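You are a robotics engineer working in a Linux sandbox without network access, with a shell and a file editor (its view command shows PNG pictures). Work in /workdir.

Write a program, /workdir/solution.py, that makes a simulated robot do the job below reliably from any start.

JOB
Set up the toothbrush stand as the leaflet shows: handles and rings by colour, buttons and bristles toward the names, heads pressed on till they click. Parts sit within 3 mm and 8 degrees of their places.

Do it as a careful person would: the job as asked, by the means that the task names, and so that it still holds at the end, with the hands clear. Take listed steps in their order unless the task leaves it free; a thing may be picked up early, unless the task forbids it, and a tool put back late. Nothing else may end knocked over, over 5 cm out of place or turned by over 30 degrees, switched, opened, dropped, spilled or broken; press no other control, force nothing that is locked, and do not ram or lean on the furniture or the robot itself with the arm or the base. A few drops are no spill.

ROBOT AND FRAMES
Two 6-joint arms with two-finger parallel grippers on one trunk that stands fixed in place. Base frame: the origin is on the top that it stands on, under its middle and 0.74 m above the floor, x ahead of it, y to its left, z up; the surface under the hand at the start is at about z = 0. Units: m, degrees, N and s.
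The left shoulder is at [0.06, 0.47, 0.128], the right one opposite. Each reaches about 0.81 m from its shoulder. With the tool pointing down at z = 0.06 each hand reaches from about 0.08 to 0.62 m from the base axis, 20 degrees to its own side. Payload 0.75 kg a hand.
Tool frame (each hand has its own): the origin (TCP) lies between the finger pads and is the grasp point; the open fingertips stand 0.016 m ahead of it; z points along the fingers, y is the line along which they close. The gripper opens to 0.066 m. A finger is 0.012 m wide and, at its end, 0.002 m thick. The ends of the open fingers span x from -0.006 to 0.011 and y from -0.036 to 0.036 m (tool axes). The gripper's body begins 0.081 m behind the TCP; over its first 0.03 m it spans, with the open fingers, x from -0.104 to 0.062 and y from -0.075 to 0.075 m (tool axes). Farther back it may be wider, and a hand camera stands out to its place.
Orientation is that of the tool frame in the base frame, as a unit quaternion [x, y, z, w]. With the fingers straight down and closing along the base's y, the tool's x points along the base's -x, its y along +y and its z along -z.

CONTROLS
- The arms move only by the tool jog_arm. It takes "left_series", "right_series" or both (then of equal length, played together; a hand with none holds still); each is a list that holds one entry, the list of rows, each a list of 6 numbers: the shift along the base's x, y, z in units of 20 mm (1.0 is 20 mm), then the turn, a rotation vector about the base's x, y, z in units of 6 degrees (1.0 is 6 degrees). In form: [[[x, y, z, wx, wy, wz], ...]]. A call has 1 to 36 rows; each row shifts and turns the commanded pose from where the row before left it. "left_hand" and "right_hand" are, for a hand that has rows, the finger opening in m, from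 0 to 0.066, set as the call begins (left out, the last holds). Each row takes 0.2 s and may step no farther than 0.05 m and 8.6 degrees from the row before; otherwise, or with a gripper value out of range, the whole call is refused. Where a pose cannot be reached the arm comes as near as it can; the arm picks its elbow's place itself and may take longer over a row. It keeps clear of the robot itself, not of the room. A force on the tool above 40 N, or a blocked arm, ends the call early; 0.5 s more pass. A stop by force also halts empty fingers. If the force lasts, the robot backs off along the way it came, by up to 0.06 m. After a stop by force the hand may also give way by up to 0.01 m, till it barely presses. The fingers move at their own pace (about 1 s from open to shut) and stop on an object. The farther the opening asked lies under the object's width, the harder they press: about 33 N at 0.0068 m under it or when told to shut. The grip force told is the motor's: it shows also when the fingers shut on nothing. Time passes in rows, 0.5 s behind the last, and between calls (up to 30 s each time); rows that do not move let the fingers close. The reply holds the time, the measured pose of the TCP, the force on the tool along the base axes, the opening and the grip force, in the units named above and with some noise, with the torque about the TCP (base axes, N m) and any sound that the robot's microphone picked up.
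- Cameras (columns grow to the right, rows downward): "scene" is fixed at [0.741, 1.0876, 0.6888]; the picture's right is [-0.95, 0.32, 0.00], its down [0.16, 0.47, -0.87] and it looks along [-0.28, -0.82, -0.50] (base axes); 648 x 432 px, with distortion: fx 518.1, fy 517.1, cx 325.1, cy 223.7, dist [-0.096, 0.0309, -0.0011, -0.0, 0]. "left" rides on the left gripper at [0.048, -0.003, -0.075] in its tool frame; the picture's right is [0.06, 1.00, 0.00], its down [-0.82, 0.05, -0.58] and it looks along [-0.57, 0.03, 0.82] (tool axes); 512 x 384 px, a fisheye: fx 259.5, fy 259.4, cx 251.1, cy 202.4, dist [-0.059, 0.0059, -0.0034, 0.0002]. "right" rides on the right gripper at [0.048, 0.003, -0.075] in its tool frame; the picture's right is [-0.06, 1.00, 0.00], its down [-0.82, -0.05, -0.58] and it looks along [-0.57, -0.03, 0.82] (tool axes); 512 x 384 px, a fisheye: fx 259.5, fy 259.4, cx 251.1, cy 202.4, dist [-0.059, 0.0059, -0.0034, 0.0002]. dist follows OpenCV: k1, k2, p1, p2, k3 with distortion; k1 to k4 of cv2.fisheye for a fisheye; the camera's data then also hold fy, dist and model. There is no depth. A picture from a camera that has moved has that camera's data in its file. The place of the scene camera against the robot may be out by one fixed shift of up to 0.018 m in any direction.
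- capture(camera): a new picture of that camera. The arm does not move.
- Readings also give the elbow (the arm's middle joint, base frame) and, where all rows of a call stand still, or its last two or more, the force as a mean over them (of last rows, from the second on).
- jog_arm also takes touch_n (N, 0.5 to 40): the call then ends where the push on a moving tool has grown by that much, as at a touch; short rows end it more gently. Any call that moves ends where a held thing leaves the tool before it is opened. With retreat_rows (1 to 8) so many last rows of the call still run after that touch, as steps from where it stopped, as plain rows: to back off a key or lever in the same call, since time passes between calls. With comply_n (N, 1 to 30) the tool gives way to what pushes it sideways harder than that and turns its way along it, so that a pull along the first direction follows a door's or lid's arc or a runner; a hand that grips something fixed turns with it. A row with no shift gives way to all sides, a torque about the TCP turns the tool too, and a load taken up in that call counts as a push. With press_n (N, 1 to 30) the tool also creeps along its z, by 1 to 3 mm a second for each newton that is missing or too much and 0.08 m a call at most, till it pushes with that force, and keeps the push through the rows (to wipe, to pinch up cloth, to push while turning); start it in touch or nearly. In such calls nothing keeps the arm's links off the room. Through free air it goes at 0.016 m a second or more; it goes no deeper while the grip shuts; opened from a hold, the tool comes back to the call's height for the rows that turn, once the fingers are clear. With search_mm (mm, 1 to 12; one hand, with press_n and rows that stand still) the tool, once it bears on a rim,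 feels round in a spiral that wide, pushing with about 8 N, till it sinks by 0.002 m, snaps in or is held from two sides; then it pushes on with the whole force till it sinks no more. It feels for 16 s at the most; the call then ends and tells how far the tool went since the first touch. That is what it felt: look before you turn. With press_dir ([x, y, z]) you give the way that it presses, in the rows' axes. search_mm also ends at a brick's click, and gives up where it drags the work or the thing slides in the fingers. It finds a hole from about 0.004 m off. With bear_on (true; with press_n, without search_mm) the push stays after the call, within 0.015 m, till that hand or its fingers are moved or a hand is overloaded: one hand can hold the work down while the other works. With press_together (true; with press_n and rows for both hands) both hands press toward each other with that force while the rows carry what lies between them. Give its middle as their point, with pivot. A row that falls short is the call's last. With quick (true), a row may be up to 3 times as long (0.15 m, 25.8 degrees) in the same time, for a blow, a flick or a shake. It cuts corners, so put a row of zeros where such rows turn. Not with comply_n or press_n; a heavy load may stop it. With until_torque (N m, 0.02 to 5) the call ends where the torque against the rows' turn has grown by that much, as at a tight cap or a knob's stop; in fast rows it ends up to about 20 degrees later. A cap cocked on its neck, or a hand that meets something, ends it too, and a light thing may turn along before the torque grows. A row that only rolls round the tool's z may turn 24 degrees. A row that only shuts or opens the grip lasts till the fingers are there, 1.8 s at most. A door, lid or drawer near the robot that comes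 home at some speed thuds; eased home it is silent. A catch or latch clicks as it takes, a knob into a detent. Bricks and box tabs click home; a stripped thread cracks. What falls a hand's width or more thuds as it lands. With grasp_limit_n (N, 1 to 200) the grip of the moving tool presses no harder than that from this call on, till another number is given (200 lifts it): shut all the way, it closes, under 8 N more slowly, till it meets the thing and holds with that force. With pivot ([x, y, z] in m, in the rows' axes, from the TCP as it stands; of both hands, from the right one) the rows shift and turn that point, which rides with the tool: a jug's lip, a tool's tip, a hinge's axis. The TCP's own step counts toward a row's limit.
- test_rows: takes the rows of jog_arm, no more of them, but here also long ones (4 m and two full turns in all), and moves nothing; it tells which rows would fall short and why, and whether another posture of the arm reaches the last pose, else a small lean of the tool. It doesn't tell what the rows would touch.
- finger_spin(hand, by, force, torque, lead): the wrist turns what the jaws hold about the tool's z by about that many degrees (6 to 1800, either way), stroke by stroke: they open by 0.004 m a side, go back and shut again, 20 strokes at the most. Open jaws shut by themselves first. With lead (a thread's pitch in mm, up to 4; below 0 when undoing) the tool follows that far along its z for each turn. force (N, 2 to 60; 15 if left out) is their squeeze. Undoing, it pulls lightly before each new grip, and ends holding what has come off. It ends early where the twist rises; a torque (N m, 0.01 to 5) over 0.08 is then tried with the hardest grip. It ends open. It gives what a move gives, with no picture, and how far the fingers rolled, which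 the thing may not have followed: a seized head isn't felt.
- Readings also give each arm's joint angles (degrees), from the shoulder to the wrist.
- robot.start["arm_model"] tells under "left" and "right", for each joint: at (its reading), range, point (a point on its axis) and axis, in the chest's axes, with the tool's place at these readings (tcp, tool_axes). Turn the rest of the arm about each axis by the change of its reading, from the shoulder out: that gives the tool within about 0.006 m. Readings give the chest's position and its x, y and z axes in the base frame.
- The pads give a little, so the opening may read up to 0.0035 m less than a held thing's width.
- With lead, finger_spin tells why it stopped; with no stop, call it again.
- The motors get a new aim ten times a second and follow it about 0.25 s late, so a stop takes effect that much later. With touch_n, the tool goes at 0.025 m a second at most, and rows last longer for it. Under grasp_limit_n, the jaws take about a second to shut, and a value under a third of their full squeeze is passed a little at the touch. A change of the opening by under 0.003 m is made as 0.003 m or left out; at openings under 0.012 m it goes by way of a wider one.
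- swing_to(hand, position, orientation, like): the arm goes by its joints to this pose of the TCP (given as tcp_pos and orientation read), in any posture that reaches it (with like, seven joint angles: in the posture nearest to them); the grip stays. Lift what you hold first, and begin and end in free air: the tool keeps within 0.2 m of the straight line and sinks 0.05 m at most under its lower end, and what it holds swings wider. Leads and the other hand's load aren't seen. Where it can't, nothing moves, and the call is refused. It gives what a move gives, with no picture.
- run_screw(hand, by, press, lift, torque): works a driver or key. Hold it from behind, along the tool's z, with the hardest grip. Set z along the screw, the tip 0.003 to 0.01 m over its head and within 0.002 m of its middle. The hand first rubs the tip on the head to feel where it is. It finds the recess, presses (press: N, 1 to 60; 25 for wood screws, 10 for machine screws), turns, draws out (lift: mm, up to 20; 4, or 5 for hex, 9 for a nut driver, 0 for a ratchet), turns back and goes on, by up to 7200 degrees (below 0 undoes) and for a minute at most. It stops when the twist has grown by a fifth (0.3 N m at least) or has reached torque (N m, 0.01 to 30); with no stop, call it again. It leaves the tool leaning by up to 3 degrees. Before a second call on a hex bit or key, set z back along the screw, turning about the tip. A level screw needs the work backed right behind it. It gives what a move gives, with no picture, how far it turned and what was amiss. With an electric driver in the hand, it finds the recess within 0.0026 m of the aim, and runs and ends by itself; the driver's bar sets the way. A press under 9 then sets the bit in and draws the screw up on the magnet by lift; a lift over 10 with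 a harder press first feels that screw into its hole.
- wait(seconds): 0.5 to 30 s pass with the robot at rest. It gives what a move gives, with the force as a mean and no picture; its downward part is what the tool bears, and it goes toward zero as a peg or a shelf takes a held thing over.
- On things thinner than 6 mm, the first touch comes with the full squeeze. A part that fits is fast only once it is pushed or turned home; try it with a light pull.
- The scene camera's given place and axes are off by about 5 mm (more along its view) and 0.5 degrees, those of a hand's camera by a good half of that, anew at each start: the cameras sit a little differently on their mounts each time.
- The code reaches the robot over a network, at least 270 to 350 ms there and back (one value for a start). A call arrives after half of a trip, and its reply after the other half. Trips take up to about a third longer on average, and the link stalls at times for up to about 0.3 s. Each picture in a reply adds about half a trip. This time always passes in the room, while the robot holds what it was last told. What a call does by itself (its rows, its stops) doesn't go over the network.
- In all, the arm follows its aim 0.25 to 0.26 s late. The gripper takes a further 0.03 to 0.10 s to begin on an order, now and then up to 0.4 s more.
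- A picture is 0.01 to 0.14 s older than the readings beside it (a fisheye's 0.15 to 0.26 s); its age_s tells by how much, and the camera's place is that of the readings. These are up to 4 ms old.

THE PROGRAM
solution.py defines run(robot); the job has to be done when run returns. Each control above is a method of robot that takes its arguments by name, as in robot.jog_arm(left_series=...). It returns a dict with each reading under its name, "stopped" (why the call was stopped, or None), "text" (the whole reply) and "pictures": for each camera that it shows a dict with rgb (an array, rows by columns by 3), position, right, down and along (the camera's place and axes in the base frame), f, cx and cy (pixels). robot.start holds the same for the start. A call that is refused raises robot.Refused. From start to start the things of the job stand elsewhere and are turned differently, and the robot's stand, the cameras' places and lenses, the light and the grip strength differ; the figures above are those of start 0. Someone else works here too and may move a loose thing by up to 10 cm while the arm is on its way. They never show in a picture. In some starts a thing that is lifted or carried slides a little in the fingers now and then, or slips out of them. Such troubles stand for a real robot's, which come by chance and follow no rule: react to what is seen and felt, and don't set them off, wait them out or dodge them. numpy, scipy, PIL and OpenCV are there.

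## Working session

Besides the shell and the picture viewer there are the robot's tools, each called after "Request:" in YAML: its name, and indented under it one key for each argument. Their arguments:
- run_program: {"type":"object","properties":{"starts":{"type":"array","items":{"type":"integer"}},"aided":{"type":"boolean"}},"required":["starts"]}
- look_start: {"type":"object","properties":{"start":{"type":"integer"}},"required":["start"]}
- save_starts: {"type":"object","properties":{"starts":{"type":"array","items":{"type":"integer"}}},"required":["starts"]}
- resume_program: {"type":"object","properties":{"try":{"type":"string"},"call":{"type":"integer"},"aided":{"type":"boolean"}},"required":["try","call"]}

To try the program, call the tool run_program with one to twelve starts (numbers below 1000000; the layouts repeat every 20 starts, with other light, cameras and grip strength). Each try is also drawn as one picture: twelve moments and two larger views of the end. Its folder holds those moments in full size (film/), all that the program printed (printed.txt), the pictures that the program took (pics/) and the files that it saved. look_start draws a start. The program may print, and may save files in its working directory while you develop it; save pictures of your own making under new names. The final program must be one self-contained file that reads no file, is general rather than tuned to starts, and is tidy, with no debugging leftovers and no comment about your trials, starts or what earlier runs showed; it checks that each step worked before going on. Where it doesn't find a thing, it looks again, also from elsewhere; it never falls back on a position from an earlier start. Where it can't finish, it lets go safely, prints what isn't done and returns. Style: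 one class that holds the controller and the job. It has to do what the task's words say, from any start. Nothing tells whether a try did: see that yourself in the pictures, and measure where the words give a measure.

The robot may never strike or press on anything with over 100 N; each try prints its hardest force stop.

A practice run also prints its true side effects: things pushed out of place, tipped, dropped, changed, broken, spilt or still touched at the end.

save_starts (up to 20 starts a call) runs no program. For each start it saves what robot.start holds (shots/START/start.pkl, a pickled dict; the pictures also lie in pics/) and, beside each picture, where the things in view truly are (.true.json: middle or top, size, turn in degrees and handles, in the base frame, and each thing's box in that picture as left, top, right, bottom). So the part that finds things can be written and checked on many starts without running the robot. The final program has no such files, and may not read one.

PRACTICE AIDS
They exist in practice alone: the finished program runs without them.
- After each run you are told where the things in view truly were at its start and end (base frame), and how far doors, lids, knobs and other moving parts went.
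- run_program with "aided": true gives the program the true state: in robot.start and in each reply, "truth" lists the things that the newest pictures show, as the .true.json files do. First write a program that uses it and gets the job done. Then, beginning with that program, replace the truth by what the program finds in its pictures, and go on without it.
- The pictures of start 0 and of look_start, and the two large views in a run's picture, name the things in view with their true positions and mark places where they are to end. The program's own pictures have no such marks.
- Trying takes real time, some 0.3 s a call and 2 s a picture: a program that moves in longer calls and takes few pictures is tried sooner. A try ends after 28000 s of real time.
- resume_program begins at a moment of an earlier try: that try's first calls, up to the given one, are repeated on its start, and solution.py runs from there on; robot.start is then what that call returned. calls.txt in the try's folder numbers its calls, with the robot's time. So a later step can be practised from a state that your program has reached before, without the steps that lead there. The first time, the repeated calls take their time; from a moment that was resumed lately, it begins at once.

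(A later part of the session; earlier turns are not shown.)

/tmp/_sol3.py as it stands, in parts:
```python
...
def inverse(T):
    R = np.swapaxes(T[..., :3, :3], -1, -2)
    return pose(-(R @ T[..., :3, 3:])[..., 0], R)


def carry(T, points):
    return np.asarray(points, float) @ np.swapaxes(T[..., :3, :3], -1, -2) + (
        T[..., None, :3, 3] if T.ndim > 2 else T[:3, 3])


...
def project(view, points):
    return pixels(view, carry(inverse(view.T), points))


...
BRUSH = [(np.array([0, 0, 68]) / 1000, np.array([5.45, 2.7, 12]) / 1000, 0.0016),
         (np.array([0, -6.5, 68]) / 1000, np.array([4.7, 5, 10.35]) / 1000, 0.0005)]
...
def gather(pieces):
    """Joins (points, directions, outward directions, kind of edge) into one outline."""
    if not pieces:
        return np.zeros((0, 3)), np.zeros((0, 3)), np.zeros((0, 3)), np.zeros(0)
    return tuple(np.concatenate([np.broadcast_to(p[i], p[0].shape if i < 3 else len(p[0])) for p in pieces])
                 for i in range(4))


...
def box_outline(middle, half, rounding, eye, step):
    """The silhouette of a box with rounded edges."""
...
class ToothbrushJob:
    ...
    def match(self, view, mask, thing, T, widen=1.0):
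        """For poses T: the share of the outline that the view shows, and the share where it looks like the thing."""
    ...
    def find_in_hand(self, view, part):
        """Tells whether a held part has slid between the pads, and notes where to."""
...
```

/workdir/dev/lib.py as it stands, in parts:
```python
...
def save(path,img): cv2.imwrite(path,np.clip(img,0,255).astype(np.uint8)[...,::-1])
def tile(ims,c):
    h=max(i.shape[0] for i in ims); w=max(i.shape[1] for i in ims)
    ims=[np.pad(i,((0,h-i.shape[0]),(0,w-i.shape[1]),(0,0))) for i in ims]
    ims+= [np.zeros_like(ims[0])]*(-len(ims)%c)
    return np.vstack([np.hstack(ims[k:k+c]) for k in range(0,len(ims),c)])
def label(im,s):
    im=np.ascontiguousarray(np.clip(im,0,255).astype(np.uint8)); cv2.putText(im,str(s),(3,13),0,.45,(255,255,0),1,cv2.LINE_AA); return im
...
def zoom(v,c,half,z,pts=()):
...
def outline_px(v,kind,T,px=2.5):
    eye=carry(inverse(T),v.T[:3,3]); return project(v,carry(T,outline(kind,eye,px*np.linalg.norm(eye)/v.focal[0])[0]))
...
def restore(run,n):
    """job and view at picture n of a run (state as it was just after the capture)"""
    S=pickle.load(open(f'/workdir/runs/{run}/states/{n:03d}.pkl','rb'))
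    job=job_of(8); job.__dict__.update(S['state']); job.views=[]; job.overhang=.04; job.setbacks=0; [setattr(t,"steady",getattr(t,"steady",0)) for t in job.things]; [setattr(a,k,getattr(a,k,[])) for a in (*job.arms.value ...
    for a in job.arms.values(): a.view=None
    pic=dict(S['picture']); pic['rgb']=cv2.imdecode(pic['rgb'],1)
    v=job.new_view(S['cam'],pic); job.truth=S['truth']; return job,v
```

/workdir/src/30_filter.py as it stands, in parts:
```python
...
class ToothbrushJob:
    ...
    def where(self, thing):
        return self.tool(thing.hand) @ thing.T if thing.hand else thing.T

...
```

```bash
cd /workdir && cat > /tmp/v2.py <<'E'
import sys; exec(open('/workdir/dev/lib.py').read())
ims=[]
for a in sys.argv[1:]:
    run,n=a.split(':'); job,v=restore(run,int(n))
    part=[t for t in job.things if t.hand][0]
    T0=job.where(part); before=outline_px(v,part.kind,T0,3)
    r=job.find_in_hand(v,part); after=outline_px(v,part.kind,job.where(part),3)
    c=before.mean(0); c=[255,(before[:,1].min()+before[:,1].max())/2]
    ims.append(label(zoom(v,c,(28,105),4),a)); ims.append(label(zoom(v,c,(28,105),4,[(before,(255,0,0)),(after,(0,255,0))]),'%s %s'%(r,np.round(getattr(part,'slid',0),2))))
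save('/tmp/v.png',tile(ims,len(ims)))
E
OMP_NUM_THREADS=1 python /tmp/v2.py 023_start85:185 023_start85:219 023_start92:173; sed -n '/def fit(/,/def absorb/p' src/30_filter.py
```

```text
    def fit(self, view, thing, T, prior, start=None):
        """Fits a thing's outline to the edges in a view, from near pose T whose covariance is prior."""
        blocked = self.hidden_mask(view, thing) if thing.slot else np.zeros_like(view.blocked)
        firm = np.zeros((7, 7))
        firm[:6, :6], firm[6, 6] = np.linalg.inv(prior + 1e-10 * np.eye(6)), (0.7 if thing.hand and thing.kind == 'head' else 0.2) ** -2
        x = np.r_[np.zeros(6) if start is None else start, 0]
        for reach in (7, 5, 4, 3, 2, 2):
            now = nudged(T, x[:6])
            eye = carry(inverse(now), view.T[:3, 3])
            if thing.slot:
                step = 2.5 * np.linalg.norm(eye) / view.focal[0]
                points, along, outward, kinds = outline(thing.kind, eye, step)
            else:
                points, along, outward, kinds = finger_outline(self.arms[thing.hand].opening)
            points, along, outward = carry(now, points), along @ now[:3, :3].T, outward @ now[:3, :3].T
            uv = project(view, points)
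            slope = (project(view, points[:, None] + 1e-5 * np.eye(3)) - uv[:, None]) / 1e-5
            normals = unit(np.einsum('ni,nij->nj', along, slope)[:, ::-1] * [1, -1])
            pull = np.einsum('nij,nj->ni', slope, normals)
            sign = np.where((pull * outward).sum(1) < 0, -1, 1)[:, None]
            shown = (sample(1 - blocked.astype(np.float32), uv) > 0.9) & self.exposed(thing, points, view.T[:3, 3])
            if shown.sum() < 12:
                return None
            uv, normals, pull, kinds = uv[shown], (normals * sign)[shown], (pull * sign)[shown], kinds[shown]
            J = np.c_[pull, np.cross(points[shown] - now[:3, 3], pull), kinds > 0]
            miss, strength = find_edges(view.image, uv, normals, reach, (kinds == 3) * 1.0 - (kinds == 2))
            miss = miss - x[6] * J[:, 6]
            trust = np.clip(strength / 8 - 0.25, 0, 1) / 0.4 ** 2
            step = np.zeros(7)
            for _ in range(4):
                weight = trust / (1 + ((miss - J @ step) / (0.25 * reach)) ** 2) ** 2
                step = np.linalg.solve(J.T @ (J * weight[:, None]) + firm, J.T @ (weight * miss) - firm @ x)
            x = x + step
        miss = miss - J @ step
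        info = J.T @ (J * weight[:, None])
        pulled = J.T @ (weight * (miss + J @ x))
        grow = info[:6, 6] / (info[6, 6] + firm[6, 6])
        good = (np.abs(miss) < 0.8) & (strength > 3)
        return Record(nudge=x[:6], info=info[:6, :6] - np.outer(grow, info[6, :6]), pull=pulled[:6] - grow * pulled[6],
                      support=good.mean(), count=good.sum(), good=good, normals=normals)

    def exposed(self, thing, points, eye):
        """Which of these points of a thing are not sunk in a slab or hidden behind its edge."""
        free = np.ones(len(points), bool)
        for slab in self.things if thing.kind in PROFILES else ():
            if slab.kind in SLABS and not slab.lost:
                top = SLABS[slab.kind][2]
                low = points[:, 2] < top - 0.0015
                through = points + (eye - points) * ((top - points[:, 2]) / np.maximum(eye[2] - points[:, 2], 1e-3))[:, None]
                for place in (points, through):
                    free &= ~(low & (np.abs(carry(inverse(slab.T), place)[:, :2]) < SLABS[slab.kind][:2] / 2).all(1))
        return free

    def absorb(self, view, thing, fit, limit=None):
```

View /tmp/v.png

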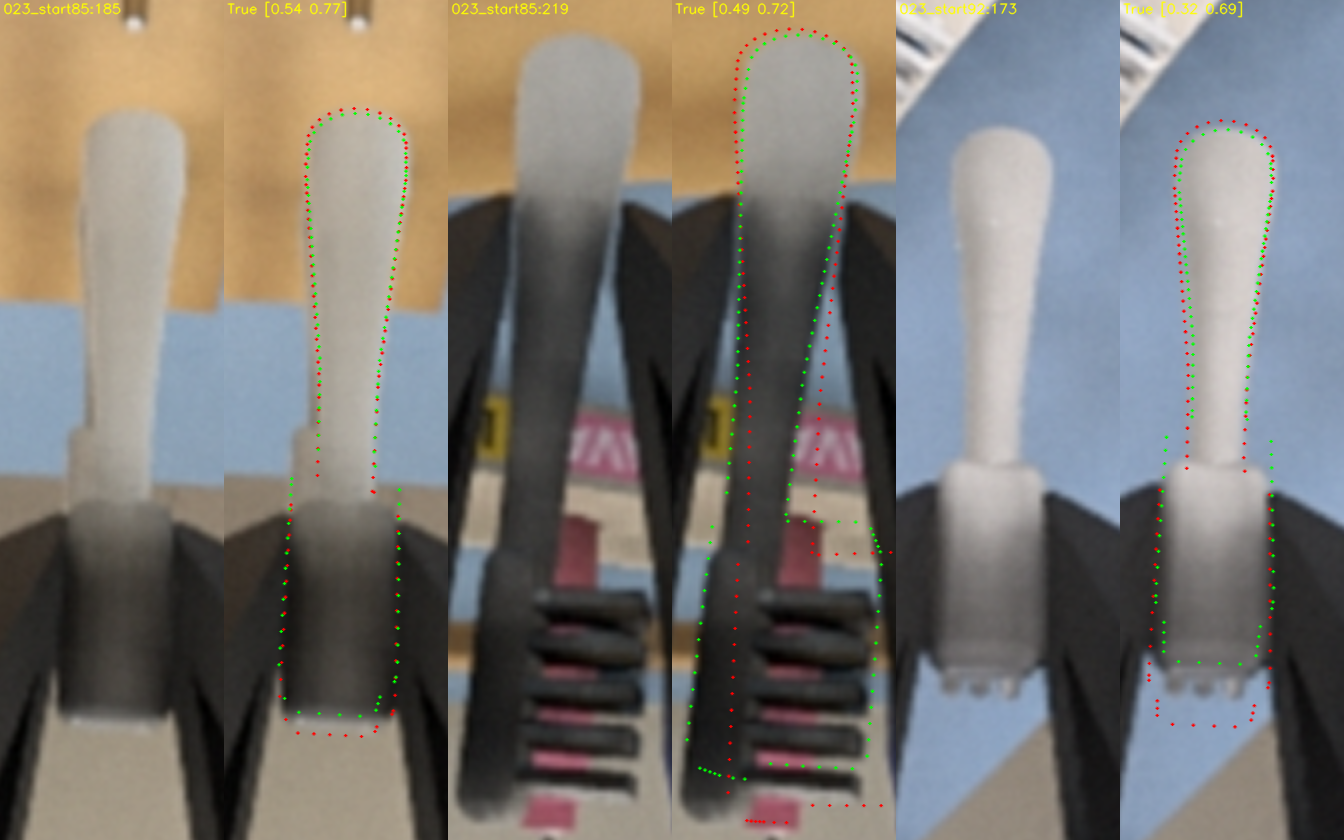

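```bash
cd /workdir && sed -n '1,/def fit(/p' src/30_filter.py; sed -n '/def absorb/,$p' src/30_filter.py
```

```text
# ---------------------------------------------------------------- the controller and the job

FAR = 9.0
FITTED, THERE, HIDDEN, GONE = 'fitted', 'there', 'hidden', 'gone'
OFFSETS, FLEX, MOUNT, WANDER = slice(0, 6), slice(6, 9), slice(9, 15), slice(15, 21)
FLEXING = [1, 2, 4]
WANDER_SPREAD = np.array([0.0004] * 3 + [0.15 * DEG] * 3)
ARM_SPREAD = np.r_[np.array([1.5, 0.8, 0.8, 3, 2.5, 1.5]) * DEG, np.array([0.05, 0.2, 0.4]) * DEG,
                   [0.004] * 3, [0.35 * DEG] * 3, WANDER_SPREAD]
SAG = np.array([0, 0.13, 0.16, 0.6, 0.5, 0]) * DEG
FRICTION = np.array([0.29, 0.1, 0.45, 0.08, 0.1, 0.36]) * DEG
FRICTION_PER_LOAD = np.array([0, 0.075, 0, 0.2, 0, 0]) * DEG
JOINT_SETS = (np.arange(1, 64)[:, None] >> np.arange(6) & 1).astype(bool)
PARKED = np.array([0, -25, 75, 0, 100, 0]) * DEG
HEIGHTS = {'leaflet': 0.275, 'stand': 0.04, 'block': 0.04, 'board': 0.04, 'cup': 0.08, 'handle': 0.16, 'ring': 0.02, 'head': 0.095}
SLIDE_ON_TABLE = np.array([0.002, 0.002, 0.0001, 0.0005, 0.0005, 1.2 * DEG])
SLIDE_IN_SEAT = np.array([0.0007, 0.0007, 0.0015, DEG, DEG, DEG])
SLIDE_IN_HAND = np.array([0.0007, 0.0003, 0.0007, DEG, 1.5 * DEG, DEG])
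SLIDE_IN_GRASP = np.array([0.0003, 0.003, 0.0003, 1.5 * DEG, 0.8 * DEG, 1.5 * DEG])
BASES = np.array([[0.0, -0.59], [0.15, 0.59]])


class ToothbrushJob:
    """Holds the robot, what is known of the table, and the steps of the job.

    One Kalman filter holds the poses of all things together with what is wrong in the readings of
    the arms and in the places of the cameras. Every picture is fitted with the known outlines and
    fed to it, so the arms grow more exact as the work goes on.
    """

    def __init__(self, robot):
        self.robot = robot
        self.reading = robot.start
        self.covariance = np.zeros((0, 0))
        self.things = []
        self.table = np.array([[-0.35, -0.59], [0.75, 0.59]])
        self.ceiling, self.overhang = HEIGHTS['leaflet'], 0.04
        self.random = np.random.default_rng(0)
        self.arms = {hand: self.new_arm(hand) for hand in HANDS}
        for hand in HANDS:
            self.guess_aim(hand)
        self.scene = Record(error=np.zeros(6), slot=self.new_slot([0.009] * 3 + [0.6 * DEG] * 3), blues=[], light=4.9)
        self.stand, self.leaflet, self.board, self.block, self.cup = map(
            self.new_thing, ('stand', 'leaflet', 'board', 'block', 'cup'))
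        self.handles, self.rings = ([self.new_thing(kind, colour) for colour in COLOURS] for kind in ('handle', 'ring'))
        self.heads = [self.new_thing('head') for _ in COLOURS]
        for part, seat in zip(self.handles + [self.cup], SEATS['stand']):
            part.holder, part.seat = self.stand, seat
        for ring, handle in zip(self.rings, self.handles):
            ring.holder, ring.seat = handle, SHOULDER_Z * UP
        self.views, self.given_up, self.setbacks = [], [], 0

    # ------------------------------------------------------------ the filter

    def new_slot(self, spread):
        n = len(self.covariance)
        self.covariance = np.pad(self.covariance, (0, len(spread)))
        self.covariance[n:, n:] = np.diag(np.square(spread))
        return slice(n, n + len(spread))

    def new_arm(self, hand):
        read = self.read_pose(hand)
        q = self.read_joints(hand)
        return Record(error=np.zeros(21), slot=self.new_slot(ARM_SPREAD), q=q,
                      mount=inverse(read) @ self.given_pose(self.robot.start['pictures'][hand]),
                      aim=None, lag=None, doubt=None, opening=self.reading[hand + '_gripper_width'],
                      pictured=None, view=None, load=None, trail=[], barred=[], blues=[], light=4.9)

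    def new_thing(self, kind, colour=None):
        thing = Record(slot=self.new_slot(np.zeros(6)), name=f'{colour} {kind}' if colour else kind, kind=kind,
                       hue=colour or HUE_OF[kind], T=pose(-UP), hand=None, base=None, lost=True, fits=0, facing=0,
                       verdict=HIDDEN, missed=0, steady=0, excused=False, rest=None, holder=None, seat=None, clicked=False)
        self.things.append(thing)
        return thing

    def reset(self, thing, T, spread, base=None):
        """Gives a thing a new resting pose, tied to that of its base if it has one."""
        thing.T, thing.hand, thing.base, thing.lost, thing.missed = T, None, base, False, 0
        self.covariance[thing.slot, :] = self.covariance[:, thing.slot] = 0
        if base:
            tie = lever(T[:3, 3] - base.T[:3, 3])
            self.covariance[thing.slot, :] = tie @ self.covariance[base.slot, :]
            self.covariance[:, thing.slot] = self.covariance[:, base.slot] @ tie.T
        self.loosen(thing, spread)

    def attach(self, part, hand, grip):
        """Notes that a part now rides with a tool, whose pads have drawn its point grip to their middle."""
        tool, change = self.tool(hand), np.eye(len(self.covariance))
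        change[part.slot] -= lever(part.T[:3, 3] - tool[:3, 3]) @ self.tool_slope(hand)
        change[part.slot] = np.kron(np.eye(2), tool[:3, :3].T) @ change[part.slot]
        self.covariance = change @ self.covariance @ change.T
        part.rest, part.T, part.hand, part.base = part.T, inverse(tool) @ part.T, hand, None
        self.arms[hand].load = part
        self.loosen(part, SLIDE_IN_GRASP)
        H, spread = np.zeros((2, len(self.covariance))), np.array([0.0002, 0.5 * DEG])
        H[:, part.slot] = lever(part.T[:3, :3] @ grip)[1], np.r_[0, 0, 0, np.cross(part.T[:3, 2], [0, 1, 0])]
        self.correct(H / spread[:, None], -np.array([carry(part.T, grip)[1], part.T[1, 2]]) / spread)

    def relocate(self, thing, T, spread, base):
        """Notes that a thing has come to rest at T, and all that sits on it with it."""
        moved = T @ inverse(thing.rest if thing.hand else thing.T)
        self.reset(thing, T, spread, base)
        for rider in self.riders(thing)[1:]:
            self.reset(rider, moved @ rider.T, [0.001] * 3 + [DEG] * 3, rider.base)

    def riders(self, thing):
        """A thing and all that sits on it."""
        return [thing] + [rider for other in self.things if other.base is thing for rider in self.riders(other)]

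    def bases(self, thing):
        """All that a thing sits on, from the top down."""
        return [thing.base] + self.bases(thing.base) if thing.base else []

    def loosen(self, thing, spread):
        """Doubts the pose of a thing along with those of its riders; a held thing turns about the pads."""
        ties = np.zeros((len(self.covariance), 6))
        for rider in [thing] if thing.hand else self.riders(thing):
            ties[rider.slot] = lever(rider.T[:3, 3] - (PAD if thing.hand else thing.T[:3, 3])) * spread
        self.covariance += ties @ ties.T
        thing.steady = 0

    def correct(self, H, miss):
        """Takes in measurements that are scaled to a spread of one."""
        PH = self.covariance @ H.T
        gain = np.linalg.solve(H @ PH + np.eye(len(miss)), PH.T).T
        step = gain @ miss
        self.covariance = self.covariance - gain @ PH.T
        self.covariance = (self.covariance + self.covariance.T) / 2
        for owner in (*self.arms.values(), self.scene):
            owner.error = owner.error + step[owner.slot]
        for thing in self.things:
            thing.T = nudged(thing.T, step[thing.slot])

    def joint_error(self, hand, q):
        error = self.arms[hand].error
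        total = error[OFFSETS].copy()
        total[FLEXING] += error[FLEX] * self.flex_load(hand, q)
        return total

    @staticmethod
    def flex_load(hand, q):
        return weight_torque(hand, q)[FLEXING] - [8.0, 4.3, 0.0]

    def true_joints(self, hand, q=None):
        q = self.arms[hand].q if q is None else q
        return q + self.joint_error(hand, q)

    def tool(self, hand, q=None):
        """Where the tool truly is, now or at the joint readings q."""
        return nudged(forward(hand, self.true_joints(hand, q)), self.arms[hand].error[WANDER])

    def tool_slope(self, hand, q=None):
        """How the tool's true pose changes with the filter's state."""
        arm = self.arms[hand]
        q = arm.q if q is None else q
        J = jacobian(hand, self.true_joints(hand, q))
        slope = np.zeros((6, len(self.covariance)))
        slope[:, arm.slot] = np.hstack([J, J[:, FLEXING] * self.flex_load(hand, q), np.zeros((6, 6)), np.eye(6)])
        return slope

    def mount(self, hand):
        """The camera's pose in the tool's frame."""
        return nudged(self.arms[hand].mount, self.arms[hand].error[MOUNT])

    def where(self, thing):
        return self.tool(thing.hand) @ thing.T if thing.hand else thing.T

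    def thing_slope(self, thing):
        slope = np.zeros((6, len(self.covariance)))
        if thing.hand:
            tool = self.tool(thing.hand)
            slope = lever(tool[:3, :3] @ thing.T[:3, 3]) @ self.tool_slope(thing.hand)
        if thing.slot:
            slope[:, thing.slot] = np.kron(np.eye(2), tool[:3, :3]) if thing.hand else np.eye(6)
        return slope

    def aim_view(self, view):
        """Sets the view's pose from the filter and returns how it changes with the state."""
        if view.name == 'scene':
            view.T = nudged(view.given, self.scene.error)
            slope = np.zeros((6, len(self.covariance)))
            slope[:, self.scene.slot] = np.eye(6)
            return slope
        arm, q = self.arms[view.name], view.stances[view.name][0]
        tool = self.tool(view.name, q)
        view.T = tool @ self.mount(view.name)
        slope = lever(view.T[:3, 3] - tool[:3, 3]) @ self.tool_slope(view.name, q)
        slope[:, arm.slot][:, MOUNT] = np.kron(np.eye(2), tool[:3, :3])
        return slope

    def seeming_slope(self, view, thing):
        """How the pose in which a view shows a thing changes with the state."""
        camera = self.aim_view(view)
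        return self.thing_slope(thing) - lever(self.where(thing)[:3, 3] - view.T[:3, 3]) @ camera

    def seeming_doubt(self, view, thing):
        slope = self.seeming_slope(view, thing)
        return slope @ self.covariance @ slope.T

    # ------------------------------------------------------------ readings and pictures

    def read_pose(self, hand):
        return pose(self.reading[hand + '_tcp_pos'], Rotation.from_quat(self.reading[hand + '_orientation']).as_matrix())

    def read_joints(self, hand):
        q = np.array(self.reading[hand + '_joint angles'])[[0, 1, 3, 4, 5, 6]] * JOINT_SIGNS[hand] * DEG
        weight = np.array([1e4] * 3 + [1e3] * 3)
        A = np.vstack([jacobian(hand, q) * weight[:, None], 2e3 * np.eye(6)])
        miss = np.r_[gap(forward(hand, q), self.read_pose(hand)) * weight, np.zeros(6)]
        return q + np.linalg.lstsq(A, miss, rcond=None)[0]

    def take_reading(self, reply):
        self.reading = reply
        clicked = any(sound in str(reply.get('heard')) for sound in ('snap', 'click'))
        for hand, arm in self.arms.items():
            arm.q, arm.opening = self.read_joints(hand), reply[hand + '_gripper_width']
            if clicked and arm.load and self.engaged(arm.load, 0.015):
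                arm.load.clicked = True

    @staticmethod
    def given_pose(picture):
        axes = np.array([picture['right'], picture['down'], picture['along']], float).T
        return pose(picture['position'], Rotation.from_matrix(axes).as_matrix())

    def capture(self, camera):
        view = self.new_view(camera, self.robot.capture(camera=camera)['pictures'][camera])
        self.views = self.views[-13:] + [view]
        return view

    def new_view(self, camera, picture):
        view = Record(name=camera, image=np.asarray(picture['rgb'], np.float32), given=self.given_pose(picture),
                      focal=np.array([picture['f'], picture.get('fy', picture['f'])]),
                      centre=np.array([picture['cx'], picture['cy']]), fisheye=picture.get('model') == 'fisheye',
                      dist=np.array(picture.get('dist', np.zeros(5)), float), veto=False)
        if camera in self.arms:
            arm = self.arms[camera]
            arm.q = joints_near(camera, view.given @ inverse(arm.mount), arm.q, 0.01)
            kept = 0 if arm.pictured is None else np.exp(-np.linalg.norm(arm.q - arm.pictured) / 0.4 - 0.02)
            wander = np.arange(len(self.covariance))[arm.slot][WANDER]
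            arm.error[WANDER] *= kept
            self.covariance[wander, :] *= kept
            self.covariance[:, wander] *= kept
            self.covariance[wander, wander] += (1 - kept ** 2) * WANDER_SPREAD ** 2
            arm.pictured = arm.q
            arm.view = view
        view.stances = {hand: (arm.q, arm.opening) for hand, arm in self.arms.items()}
        self.aim_view(view)
        height, width = view.image.shape[:2]
        view.grid = rays(view, np.stack(np.meshgrid(np.arange(1.5, width, 4), np.arange(1.5, height, 4)), -1)) @ view.T[:3, :3]
        self.mask_robot(view)
        self.sort_colours(view)
        return view

    def hand_mask(self, view, opening):
        """Pixels of a hand's camera that show its fingers or nothing."""
        rim = (cv2.blur(view.image.max(2), (5, 5)) < 12).astype(np.uint8)
        labels = cv2.connectedComponents(rim)[1]
        mask = rim * np.isin(labels, labels[[0, 0, -1, -1], [0, -1, 0, -1]])
        tool = view.T @ inverse(self.mount(view.name))
        for hull in FINGER_HULLS:
            for side in (-1, 1):
                self.draw_hull(mask, view, carry(tool, (hull + [0, opening / 2, 0]) * [1, side, 1]))
        return mask

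    def mask_robot(self, view):
        """Finds the pixels that show the robot or nothing, and how far off it is there."""
        depth = np.full(view.image.shape[:2], FAR, np.float32)
        balls = np.vstack([POST_BALLS] + [part for hand, (q, opening) in view.stances.items()
                                          for part in self.robot_balls(hand, q, opening)[2 * (hand == view.name):]])
        near = np.linalg.norm(balls[:, :3] - view.T[:3, 3], axis=1) - balls[:, 3]
        self.draw_balls(depth, view, balls[np.argsort(-near)], -np.sort(-near))
        if view.name in self.arms:
            depth[self.hand_mask(view, view.stances[view.name][1]) > 0] = 0
        depth[:2] = depth[-2:] = depth[:, :2] = depth[:, -2:] = 0
        view.depth = cv2.erode(depth, np.ones((5, 5), np.uint8))
        view.blocked = (view.depth < FAR).astype(np.uint8)

    @staticmethod
    def draw_hull(mask, view, corners):
        t = np.linspace(0, 1, 4)[:, None, None, None]
        uv = project(view, (corners[:, None] * t + corners * (1 - t)).reshape(-1, 3))
        cv2.fillConvexPoly(mask, cv2.convexHull(np.round(uv * 8).astype(np.int32)), 1, shift=3)

    @staticmethod
    def solid_depth(view, corners):
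        """How far off a large convex solid is at each pixel, by way of a coarse grid of rays."""
        planes = ConvexHull(carry(inverse(view.T), corners)).equations
        slope = view.grid @ planes[:, :3].T
        meets = -planes[:, 3] / np.where(slope == 0, 1e-9, slope)
        enters = np.where(slope < 0, meets, 0).max(-1).clip(0)
        depth = np.where(enters < np.where(slope > 0, meets, FAR).min(-1), enters, FAR)
        return cv2.resize(depth, view.image.shape[1::-1], interpolation=cv2.INTER_NEAREST)

    @staticmethod
    def draw_balls(mask, view, balls, values=1.0):
        local = carry(inverse(view.T), balls[:, :3])
        distance = np.linalg.norm(local, axis=1)
        ahead = local[:, 2] > (0.15 if view.fisheye else 0.6) * distance
        rows = np.c_[pixels(view, local), np.minimum(balls[:, 3] / distance * view.focal[0], 400), values + 0 * distance]
        for u, v, radius, value in rows[ahead]:
            cv2.circle(mask, (int(u * 8), int(v * 8)), int(radius * 8.6), value, -1, shift=3)

    def robot_balls(self, hand, q, opening):
        """The gripper, the forearm, the upper arm and the base of an arm, at the joint readings q."""
        balls = tool_balls(opening)
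        upper, fore = (np.c_[links, np.full(len(links), LINK_RADIUS)] for links in arm_balls(hand, self.true_joints(hand, q)))
        return np.c_[carry(self.tool(hand, q), balls[:, :3]), balls[:, 3]], fore, upper, BASE_BALLS + np.r_[SHOULDER[hand], 0]

    def balls_of(self, thing):
        balls = PART_BALLS.get(thing.kind, PEG_BALLS)
        return np.c_[carry(self.where(thing), balls[:, :3]), balls[:, 3]]

    def hidden_mask(self, view, thing, skip=()):
        """Pixels where something may stand in front of this thing."""
        reach = self.depth_of(view, thing)
        mask = (view.depth < reach).astype(np.uint8)
        for other in self.things:
            if other is thing or other.lost or other in skip:
                continue
            if other.kind in PART_BALLS and (thing.kind in SLABS or self.in_front(view, other, thing)):
                self.draw_balls(mask, view, self.balls_of(other))
            elif other.kind == 'leaflet' and (reach < FAR or self.in_front(view, other, thing)):
                mask |= self.solid_depth(view, carry(other.T, LEAFLET_BULK)) < reach
        return mask

    # ------------------------------------------------------------ fitting outlines

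    def fit(self, view, thing, T, prior, start=None):
    def absorb(self, view, thing, fit, limit=None):
        """Feeds a fit to the filter, unless it is more at odds with it than limit."""
        slope = self.seeming_slope(view, thing)
        size = 0.02 * np.linalg.norm(fit.nudge[:3]) + 0.003 * np.linalg.norm(fit.nudge[3:])
        distance = np.linalg.norm(self.where(thing)[:3, 3] - view.T[:3, 3])
        floor = np.square([0.0001 + 0.0004 * distance + size] * 3 + [0.06 * DEG + 5 * size] * 3)
        floor[3:] += (3 * DEG) ** 2 * (thing.kind == 'head' and thing.hand == view.name)
        axis = np.r_[0, 0, 0, self.where(thing)[:3, 2]] * (thing.kind == 'head')
        soften = np.linalg.inv(np.eye(6) + fit.info @ (np.diag(floor) + (15 * DEG) ** 2 * np.outer(axis, axis)))
        scale = np.array([1e-3] * 3 + [1e-2] * 3)
        values, vectors = np.linalg.eigh(soften @ fit.info * np.outer(scale, scale))
        root, vectors = np.sqrt(values[values > 1e-4]), vectors[:, values > 1e-4]
        H, miss = (vectors * root).T / scale @ slope, vectors.T @ (soften @ fit.pull * scale) / root
        fit.odds = miss @ np.linalg.solve(H @ self.covariance @ H.T + np.eye(len(miss)), miss)
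        if limit and fit.odds > limit:
            return False
        # A hand sees what it holds alike every time, so that further pictures add nothing.
        if not (thing.slot and thing.hand == view.name and thing.steady > 1 and fit.odds < 10):
            self.correct(H, miss)
        thing.steady += 1
        self.aim_view(view)
        return True

    def fit_fingers(self, view):
        """Finds how the camera sits on its hand from the edges of the fingers."""
        fingers = Record(kind='fingers', hand=view.name, T=np.eye(4), slot=None, steady=0)
        prior, tool = self.seeming_doubt(view, fingers), self.tool(view.name)
        unsure = np.trace(prior[:3, :3]) > 0.002 ** 2
        starts = [np.r_[tool[:3, :3] @ [x, y, z], 0, 0, 0] for x in (-0.004, 0, 0.004) for y in (-0.004, 0, 0.004)
                  for z in (-0.005, 0, 0.005)] if unsure else [None]
        fits = [fit for fit in (self.fit(view, fingers, tool, prior, start) for start in starts) if fit]
        best = max(fits, key=lambda fit: fit.count, default=None)
        found = bool(best) and best.support > 0.7 and self.absorb(view, fingers, best, 60)
        self.mask_robot(view)
        return found
```

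```bash
cd /workdir && sed -n '/def observe/,/def see_ring/p' src/40_finding.py; cat dev/t_slide.py dev/t_plan.py; grep -n "def " src/40_finding.py
```

```text
    def observe(self, view, thing, support=0.6):
        """Measures a thing in a view and tells how that went."""
        prior, T = self.seeming_doubt(view, thing), self.where(thing)
        mask = self.open_mask(view, thing)
        root = np.linalg.cholesky(prior + np.diag([0.0005] * 3 + [0.003] * 3) ** 2)
        x = np.zeros((1, 6))
        for step, n, kept, widen in ((1.3, 300, 15, 2), (0.5, 150, 8, 1.5), (0.25, 100, 4, 1), (0.12, 60, 1, 1)):
            x = np.vstack([x, np.repeat(x, n // len(x), 0) + step * self.random.normal(size=(n // len(x) * len(x), 6))])
            shown, alike = self.match(view, mask, thing, nudged_many(T, x @ root.T), widen)
            if kept == 15 and shown.mean() < 0.2:
                x, shown, alike = 0 * x, 0 * shown, 0 * alike
                break
            order = np.argsort(0.004 * np.square(x).sum(1) - alike / (shown + 0.1))[:kept]
            x, shown, alike = x[order], shown[order], alike[order]
        verdict = THERE if alike[0] > 0.3 * shown[0] else GONE if shown[0] > 0.5 else HIDDEN
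        thing.report = (shown[0], alike[0] / max(shown[0], .01))  # DEV
        if thing.kind == 'leaflet' or (verdict != THERE and not thing.hand):
            return verdict
        fit = self.fit(view, thing, T, prior, root @ x[0] * (np.trace(prior[:3, :3]) > 0.0015 ** 2 and not thing.hand))
        good = fit and fit.support > support + 0.1 * (verdict != THERE) and fit.count > (50 if thing.kind in SLABS else 14)
        good = good and self.absorb(view, thing, fit, 40)
        thing.report += (fit.support, fit.count, getattr(fit, 'odds', -1)) if fit else ()  # DEV
        if thing.hand and not good:
            return GONE if fit and fit.support < 0.5 and len(fit.good) > 30 else THERE if fit else HIDDEN
        return FITTED if good else verdict

    def see_ring(self, view, ring):
exec(open('/workdir/dev/lib.py').read())
import re
mode=sys.argv[1]; rng=np.random.default_rng(1)
for run in sys.argv[2:]:
    for line in open(f'/workdir/runs/{run}/trace.txt'):
        m=re.match(r'\s+#(\d+) .*?(\w+)\*:(\w)(\([^)]*\))(\S*)',line)
        if not m: continue
        n=int(m[1]); job,v=restore(run,n); part=next(t for t in job.things if t.hand)
        T0=part.T.copy(); part.slid=None
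        if mode=='real':
            t=time.time(); job.find_in_hand(v,part); t=time.time()-t
            d=gap(T0,part.T); mid=carry(part.T,[0,0,LENGTH[part.kind]/2])-carry(T0,[0,0,LENGTH[part.kind]/2])
            if part.slid: print(run[-2:],n,m[2],m[3],m[4],m[5],'| q %.2f %.2f'%part.slid,'JUMP %s rot %s'%((mid*1e3).round(1),(d[3:]/DEG).round(1)) if np.abs(d).max()>0 else '','%.1fs'%t,flush=True)
        elif m[3]=='F' and n%3==0:
            if job.observe(v,part)!=FITTED: continue
            T0=part.T.copy(); a=rng.uniform(-25,25); s=T0[:3,2]*rng.uniform(-.004,.004)+rng.uniform(-1.5,1.5,3)*[1,0,1]/1e3; a*=rng.random()<.6
            part.T=pose(PAD+s,about(1,a*DEG))@pose(-PAD)@T0
            ver=job.measure(v,part); d=gap(T0,part.T)
            tip=(part.T[:3,3]-T0[:3,3])*1e3
            print(run[-2:],n,m[2],'a %.0f'%a,ver,'q %.2f %.2f'%part.slid if part.slid else '','foot err %.1f tilt err %.1f'%(np.linalg.norm(tip),np.linalg.norm(np.cross(T0[:3,2],part.T[:3,2]))/DEG),flush=True)
exec(open('/workdir/dev/lib.py').read())
def true_job(i):
    job=job_of(i); job.ceiling=0; job.table=np.array([[-.1,-.59],[.72,.59]])
    for h in HANDS: job.arms[h].q=PARKED.copy()
    free=list(job.things)
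    for o in sorted(true_things(i),key=lambda o:o.kind=='ring'):
        t=next(t for t in free if t.name==o.name); free.remove(t); job.reset(t,o.T,np.zeros(6)); t.facing=t.fits=2
        if t.kind=='ring':
            r=[x for x in LT[i] if x['name'].startswith(t.hue+' marker')][0]
            if 5<r['tilt']<170: t.T=job.resting('ring',np.array([[*r['centre'][:2],{2:yaw_of(job.board.T),4:yaw_of(job.board.T)+np.pi/2,15:yaw_of(job.board.T),5:yaw_of(job.board.T)+2.2}[i],r['tilt']*DEG,0]]))[0]
    return job
def desc(part,p):
    z=p.G[:3,2]; pitch=np.arccos(-z[2])*(-1 if p.G[2,0]>0 else 1)
    return '%s%s%d%s(%.2f)'%(p.hand[0].upper(),'' if p.final else '^' if p.seated else '>',round(pitch/DEG),'c'*int(p.width==.0086),p.worth)
if __name__=='__main__':
  for i in map(int,sys.argv[1:]):
    job=true_job(i); t0=time.time(); out=[]
    near=min(HANDS,key=lambda h:np.linalg.norm(SHOULDER[h]-job.stand.T[:3,3]))
    order=sorted(range(4),key=lambda k:-np.linalg.norm(job.goal(job.handles[k])[:3,3]-SHOULDER[near]))
    for k,hd in zip(order,job.heads): hd.holder,hd.seat=job.handles[k],HEAD_SEAT*UP
    def parts():
        yield from [job.handles[k] for k in order]+[job.rings[k] for k in order]
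        job.pair_heads([job.handles[k] for k in order]); yield from job.heads+[job.cup]
    for part in parts():
        s=part.kind[0]+':'
        for n in range(4):
            try: p=job.plan(part)
            except Setback: s+='NONE'; break
            s+=desc(part,p); part.T=p.target if p.seated else upright(p.target[:3,3]*[1,1,0],yaw_of(p.target))
            if p.final: break
        job.reset(part,job.goal(part),np.zeros(6),base=part.holder); out.append(s)
    print(i,'%.0fs'%(time.time()-t0),*out,flush=True)
4:    def sort_colours(self, view):
24:    def open_mask(self, view, thing):
47:    def depth_of(self, view, thing):
53:    def in_front(self, view, one, other):
60:    def match(self, view, mask, thing, T, widen=1.0):
77:    def ground(self, points):
88:    def resting(self, kind, places):
99:    def seeds(self, thing, views, masks, n):
127:    def on_table(self, points, margin=0.0):
130:    def search(self, thing, views):
157:    def find_table(self, views):
171:    def find(self, thing, views):
189:    def observe(self, view, thing, support=0.6):
215:    def see_ring(self, view, ring):
228:    def find_stand(self, views):
242:    def find_all(self, wanted, views):
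257:    def spin(self, thing, angle, spread):
262:    def see_button(self, view, handle):
294:    def take_facing(self, view, thing, miss, spread):
308:    def face_head(self, views, head):
324:    def see_bristles(self, view, head):
```

```bash
cd /workdir && (OMP_NUM_THREADS=1 python dev/t_plan.py $(seq 0 19) > /tmp/plan0.txt 2>&1 &) ; cat > /tmp/v3.py <<'E'
import sys,re; exec(open('/workdir/dev/lib.py').read())
ims=[]
for run in ['020_start60','020_start68','022_start88','023_start82','023_start83','023_start85','023_start92']:
    L=open(f'/workdir/runs/{run}/trace.txt').read().split('\n'); k=0
    for i,l in enumerate(L):
        if 'feel_in head' in l:
            m=re.match(r'\s+#(\d+)',L[i+1]); k+=1
            if not m or k%2: continue
            job,v=restore(run,int(m[1])); part=[t for t in job.things if t.hand][0]
            T=job.where(part); eye=carry(inverse(T),v.T[:3,3]); st=3*np.linalg.norm(eye)/v.focal[0]
            pl=project(v,carry(T,gather(box_outline(*BRUSH[0],eye,st))[0])); br=project(v,carry(T,gather(box_outline(*BRUSH[1],eye,st))[0]))
            c=[pl[:,0].mean(),(pl[:,1].min()+pl[:,1].max())/2]
            ims.append(label(zoom(v,c,(25,55),4),run[-2:]+':'+m[1])); ims.append(zoom(v,c,(25,55),4,[(pl,(255,0,0)),(br,(0,255,0))]))
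save('/tmp/v.png',tile(ims[:24],8))
E
OMP_NUM_THREADS=1 python /tmp/v3.py
```

```text
(no output)
```

View /tmp/v.png

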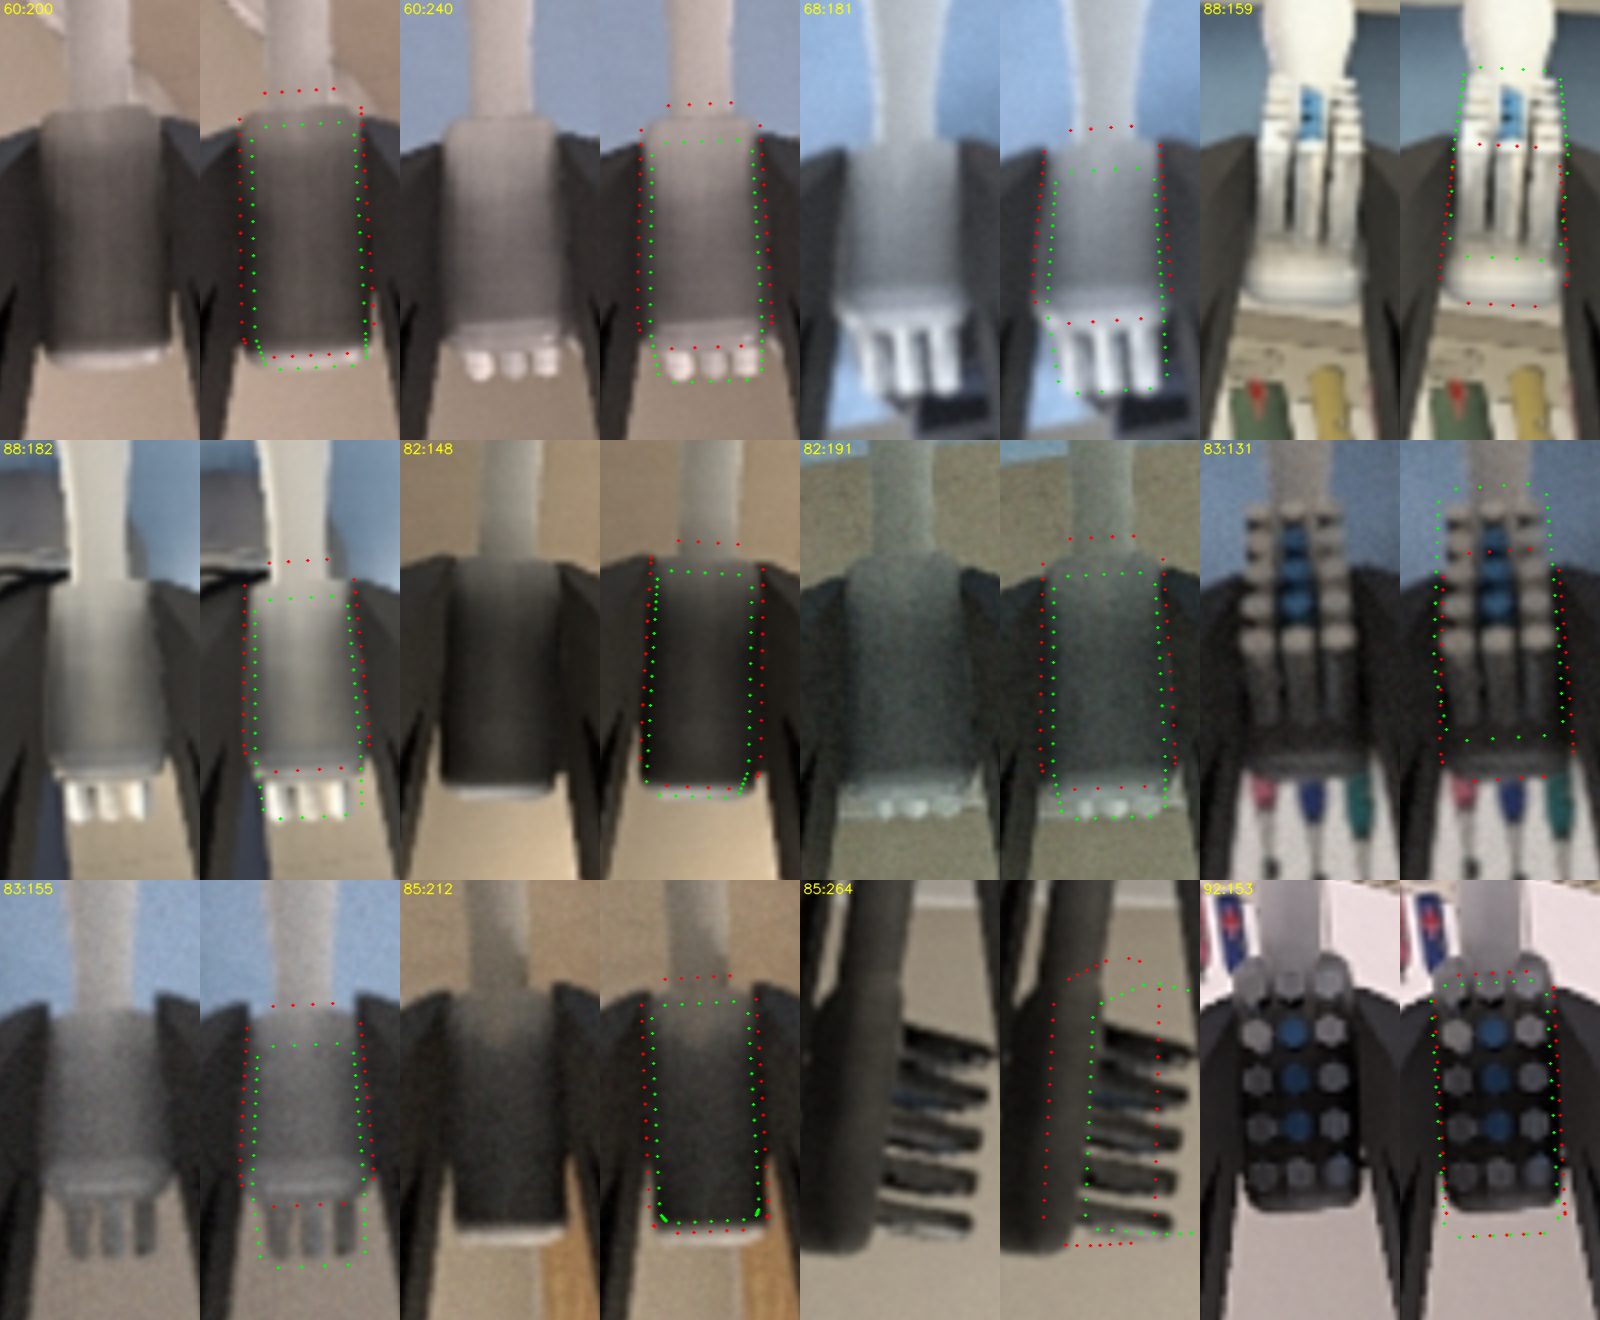

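```bash
cd /workdir && sed -n '580,600p;690,712p' runs/023_start85/trace.txt | cut -c1-210 | sed 's/leaf:. //; s/bloc:. //; s/boar:. //'; sed -n '/def find(/,/def observe/p;/def see_ring/,/def spin/p' src/40_finding.py; cat /tmp/plan0.txt
```

```text
   find stan True 1 score 0.69 [0.458 0.005 0.   ] e[-4,1,0]y3
805 [1923s] study head2
   #231 r stan:F(0.48,1.00,0.96,131,3)e[0,0,0]y-1 head0:F head1:F head2:F(0.29,0.08)e[-54,27,10]y1t8/0 head1:+2~2.0 head0:+1~2.0
   #232 r stan:F(0.32,1.00,1.00,73,1)e[0,0,0]y-1 head0:F head1:F head2:T(0.51,0.94,0.65,26,-1)e[-55,27,10]y1t8/0 head1:-2~2.0 head0:+1~2.0
   #233 r stan:F(0.43,1.00,0.96,103,1)e[0,-1,0]y-0 head0:F head1:F head2:T(0.74,0.75,0.62,58,-1)e[-55,27,10]y1t8/0
   #234 r head2:G(0.91,0.38,0.32,39,-1)e[-55,26,10]y1t8/0
SETBACK 814 something is not where it was
814 [1944s] recover
814 [1944s] bring head2
   find stan True 2 score 0.67 [0.461 0.008 0.   ] e[-1,4,0]y-179
814 [1944s] study head2
   #235 l stan:T(0.44,0.71,0.54,68,-1)e[21,3,0]y177 head1:F head2:T(0.74,1.00,0.53,31,-1)e[-48,46,9]y179t8/0
   #236 l stan:T(0.44,0.83,0.49,69,-1)e[21,4,0]y177 head2:T(0.65,0.94,0.52,47,-1)e[-48,46,9]y179t8/0
   #237 l stan:T(0.46,0.78,0.58,76,-1)e[25,14,0]y-176 head2:F(0.73,1.00,0.85,46,23)e[-43,73,10]y-174t17/0
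   in_place head2 False [ 4.1 10.7 15.8  2.6] 2 e[-43,73,10]y-174t17/0
   plan head2 left final pitch 90 w 0.0086 worth 0.05
821 [1965s] pick head2 
   #238 l head1:T head2:T(0.25,1.00,0.08,4,-1)e[-43,73,10]y-174t17/0
   #239 l head0:T head1:T head2:T(0.58,0.53,0.09,15,-1)e[-43,73,10]y-174t17/0
   #240 l head0:T head1:T head2:T(0.81,0.43,0.22,40,-1)e[-43,73,10]y-174t17/0
   shut 0.0 25.6
      949 touch F20 aside [-0.7  0.4] above 0.6 lean 2.4 yaw -0.4 miss [-0.1  0.4  2.4] [4.3, -2.9, 14.9] 0.0099
      950 touch F20 aside [-0.8  0.8] above 0.7 lean 2.1 yaw 0.2 miss [-0.2  0.8  2.7] [-2.9, 2.1, 11.8] 0.0099
950 [2283s] let_go head3*   yhand
      951 touch F0 aside [-0.2  0.5] above 0.8 lean 2.1 yaw 0.4 miss [ 0.5 -0.3  0.1] [3.8, -1.5, 1.7] 0.0099
   #279 l head0:T head3:F head1:T
954 [2291s] study head3
   #280 l stan:F(0.50,1.00,0.98,129,0)e[0,-2,0]y-0 head3:F(0.82,0.40)e[-1,-3,1]y-2 head3:+2~2.0
   in_place head3 True [0.2 0.6 0.9 1.4] 3 e[-1,-3,1]y-2
956 [2296s] put_aside head3
956 [2296s] bring head1
956 [2296s] study head1
   in_place head1 False [ 2.5 -0.8  2.4  1.4] 3 e[-11,-14,-1]y-0t6/0
   plan head1 right final pitch 50 w 0.011 worth 1.49
956 [2296s] pick head1 
   #281 r head0:T head3:F head1:T(0.48,0.90,0.62,26,-1)e[-11,-14,-1]y-0t6/0
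   #282 r head0:F head3:F head1:F(0.65,0.70,0.74,64,27)e[-7,-11,1]y-0t4/0
   #283 r head0:F head3:F head1:F(0.94,0.82,0.71,106,5)e[-6,-10,1]y-0t4/0
   shut 0.0097 32.8
   #284 r head0:F head3:F head1*:F(0.75,0.74,0.60,71,15)e[-5,-9,0]y-0t4/0
   plan head1* right final pitch 52 w None worth 1.34
970 [2318s] fit_in head1*  
      971 touch F0 aside [0.9 1.5] above -0.1 lean 0.9 yaw -0.3 miss [ 0.6  0.1 -1. ] [0.6, 0.2, -0.2] 0.0097
971 [2322s] press_home head1*  
    def find(self, thing, views):
        """Searches the views for a thing and notes where it is; False if they do not show it."""
        thing.lost = True
        T, score = self.search(thing, views)
        if score < FOUND[thing.kind]:
            return False
        tilt = tilt_of(T)
        level = [0.0004, 0.5 * DEG] if tilt < DEG else [0.001, 4 * DEG] if tilt > 89 * DEG else [0.003, 12 * DEG]
        if thing.kind not in PROFILES:
            level = [0.0002, 0.05 * DEG]
        if thing.kind in ('block', 'board') and T[:3, 0] @ thing.T[:3, 0] < 0:
            T = T @ upright((0, 0, 0), np.pi)
        under = [slab for slab in (self.stand, self.board, self.block) if thing.kind in PROFILES and not slab.lost
                 and box_distance(T[:3, 3], slab.T, SLABS[slab.kind] * [0.5, 0.5, 1]) < 0.001]
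        self.relocate(thing, T, [0.008, 0.008, level[0], level[1], level[1], 4 * DEG], under[0] if under else None)
        thing.fits = thing.facing = 0
        return True

    def observe(self, view, thing, support=0.6):
    def see_ring(self, view, ring):
        """Tells whether a ring is on its handle: it then covers the white collar with its colour."""
        T = self.where(ring.holder)
        eye = carry(inverse(T), view.T[:3, 3]) - SHOULDER_Z * UP
        angles = np.arctan2(eye[1], eye[0]) + np.arange(-40, 41, 10) * DEG
        uv = project(view, carry(T, np.c_[0.00475 * np.cos(angles), 0.00475 * np.sin(angles), SHOULDER_Z + 0.003 + 0 * angles]))
        blocked = self.hidden_mask(view, ring, skip=self.riders(ring.holder))
        if ring.holder.verdict != FITTED or unit(eye)[2] > 0.94 or sample(1 - blocked.astype(np.float32), uv).min() < 0.9:
            return HIDDEN
        share = sample(view.like[ring.hue], uv).mean()
        ring.report = (share, unit(eye)[2])  # DEV
        return FITTED if share > 0.6 else GONE if share < 0.35 else HIDDEN

    def find_stand(self, views):
        """Takes the stand from the view that shows it best; the views that agree set their cameras by it."""
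        stand = self.stand
        found = sorted((self.search(stand, [view]) + (view,) for view in views), key=lambda one: -one[1])
        if found[0][1] < FOUND['stand']:
            return []
        self.reset(stand, found[0][0], [0.05, 0.05, 0.0002, 0.05 * DEG, 0.05 * DEG, 6 * DEG])
        fit = self.fit(found[0][2], stand, stand.T, np.diag([0.005] * 3 + [2 * DEG] * 3) ** 2)
        if not fit or fit.support < 0.6:
            stand.lost = True
            return []
        self.absorb(found[0][2], stand, fit)
        return [found[0][2]] + [view for _, _, view in found[1:] if self.observe(view, stand) == FITTED]

    def find_all(self, wanted, views):
        """Searches the views for these things; twice over, as each thing found explains some of what they show."""
        for view in views:
            self.aim_view(view)
            self.mask_robot(view)
        for thing in wanted * (len(wanted) > 1):
            self.find(thing, views)
        for thing in wanted:
            if self.find(thing, views):
                measured = 0
                for view in sorted(views, key=lambda view: np.linalg.norm(view.T[:3, 3] - thing.T[:3, 3]) / view.focal[0]):
                    measured += measured < 3 and self.observe(view, thing) == FITTED

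    # ------------------------------------------------------------ which way buttons and bristles face

    def spin(self, thing, angle, spread):
0 19s h:R15(1.12) h:R15(1.50) h:R15(1.50) h:R15(1.50) r:L40(1.32) r:L50(0.86) r:L>0(1.12)R20(1.42) r:L>20(1.10)R20(1.42) h:L60(1.04) h:L>10(1.15)R20(1.45) h:L>10(1.14)R20(1.45) h:L>10(1.15)R10(1.50) c:L30(1.42)
1 7s h:L15(1.14) h:L30(1.42) h:L15(1.50) h:L15(1.50) r:R10(1.47) r:L-10(1.42) r:R0(1.47) r:R-10(1.34) h:R10(1.50) h:R10(1.50) h:R20(1.45) h:R40(0.85) c:L60(0.79)
2 11s h:R30(0.95) h:R30(1.42) h:R30(1.42) h:R45(1.34) r:L10(1.47) r:L10(1.47) r:L20(1.42) r:L60(0.39) h:L30(1.40) h:L40(0.56) h:L>30(0.41)R10(1.50) h:L>20(1.15)R10(1.50) c:L15(1.50)
```

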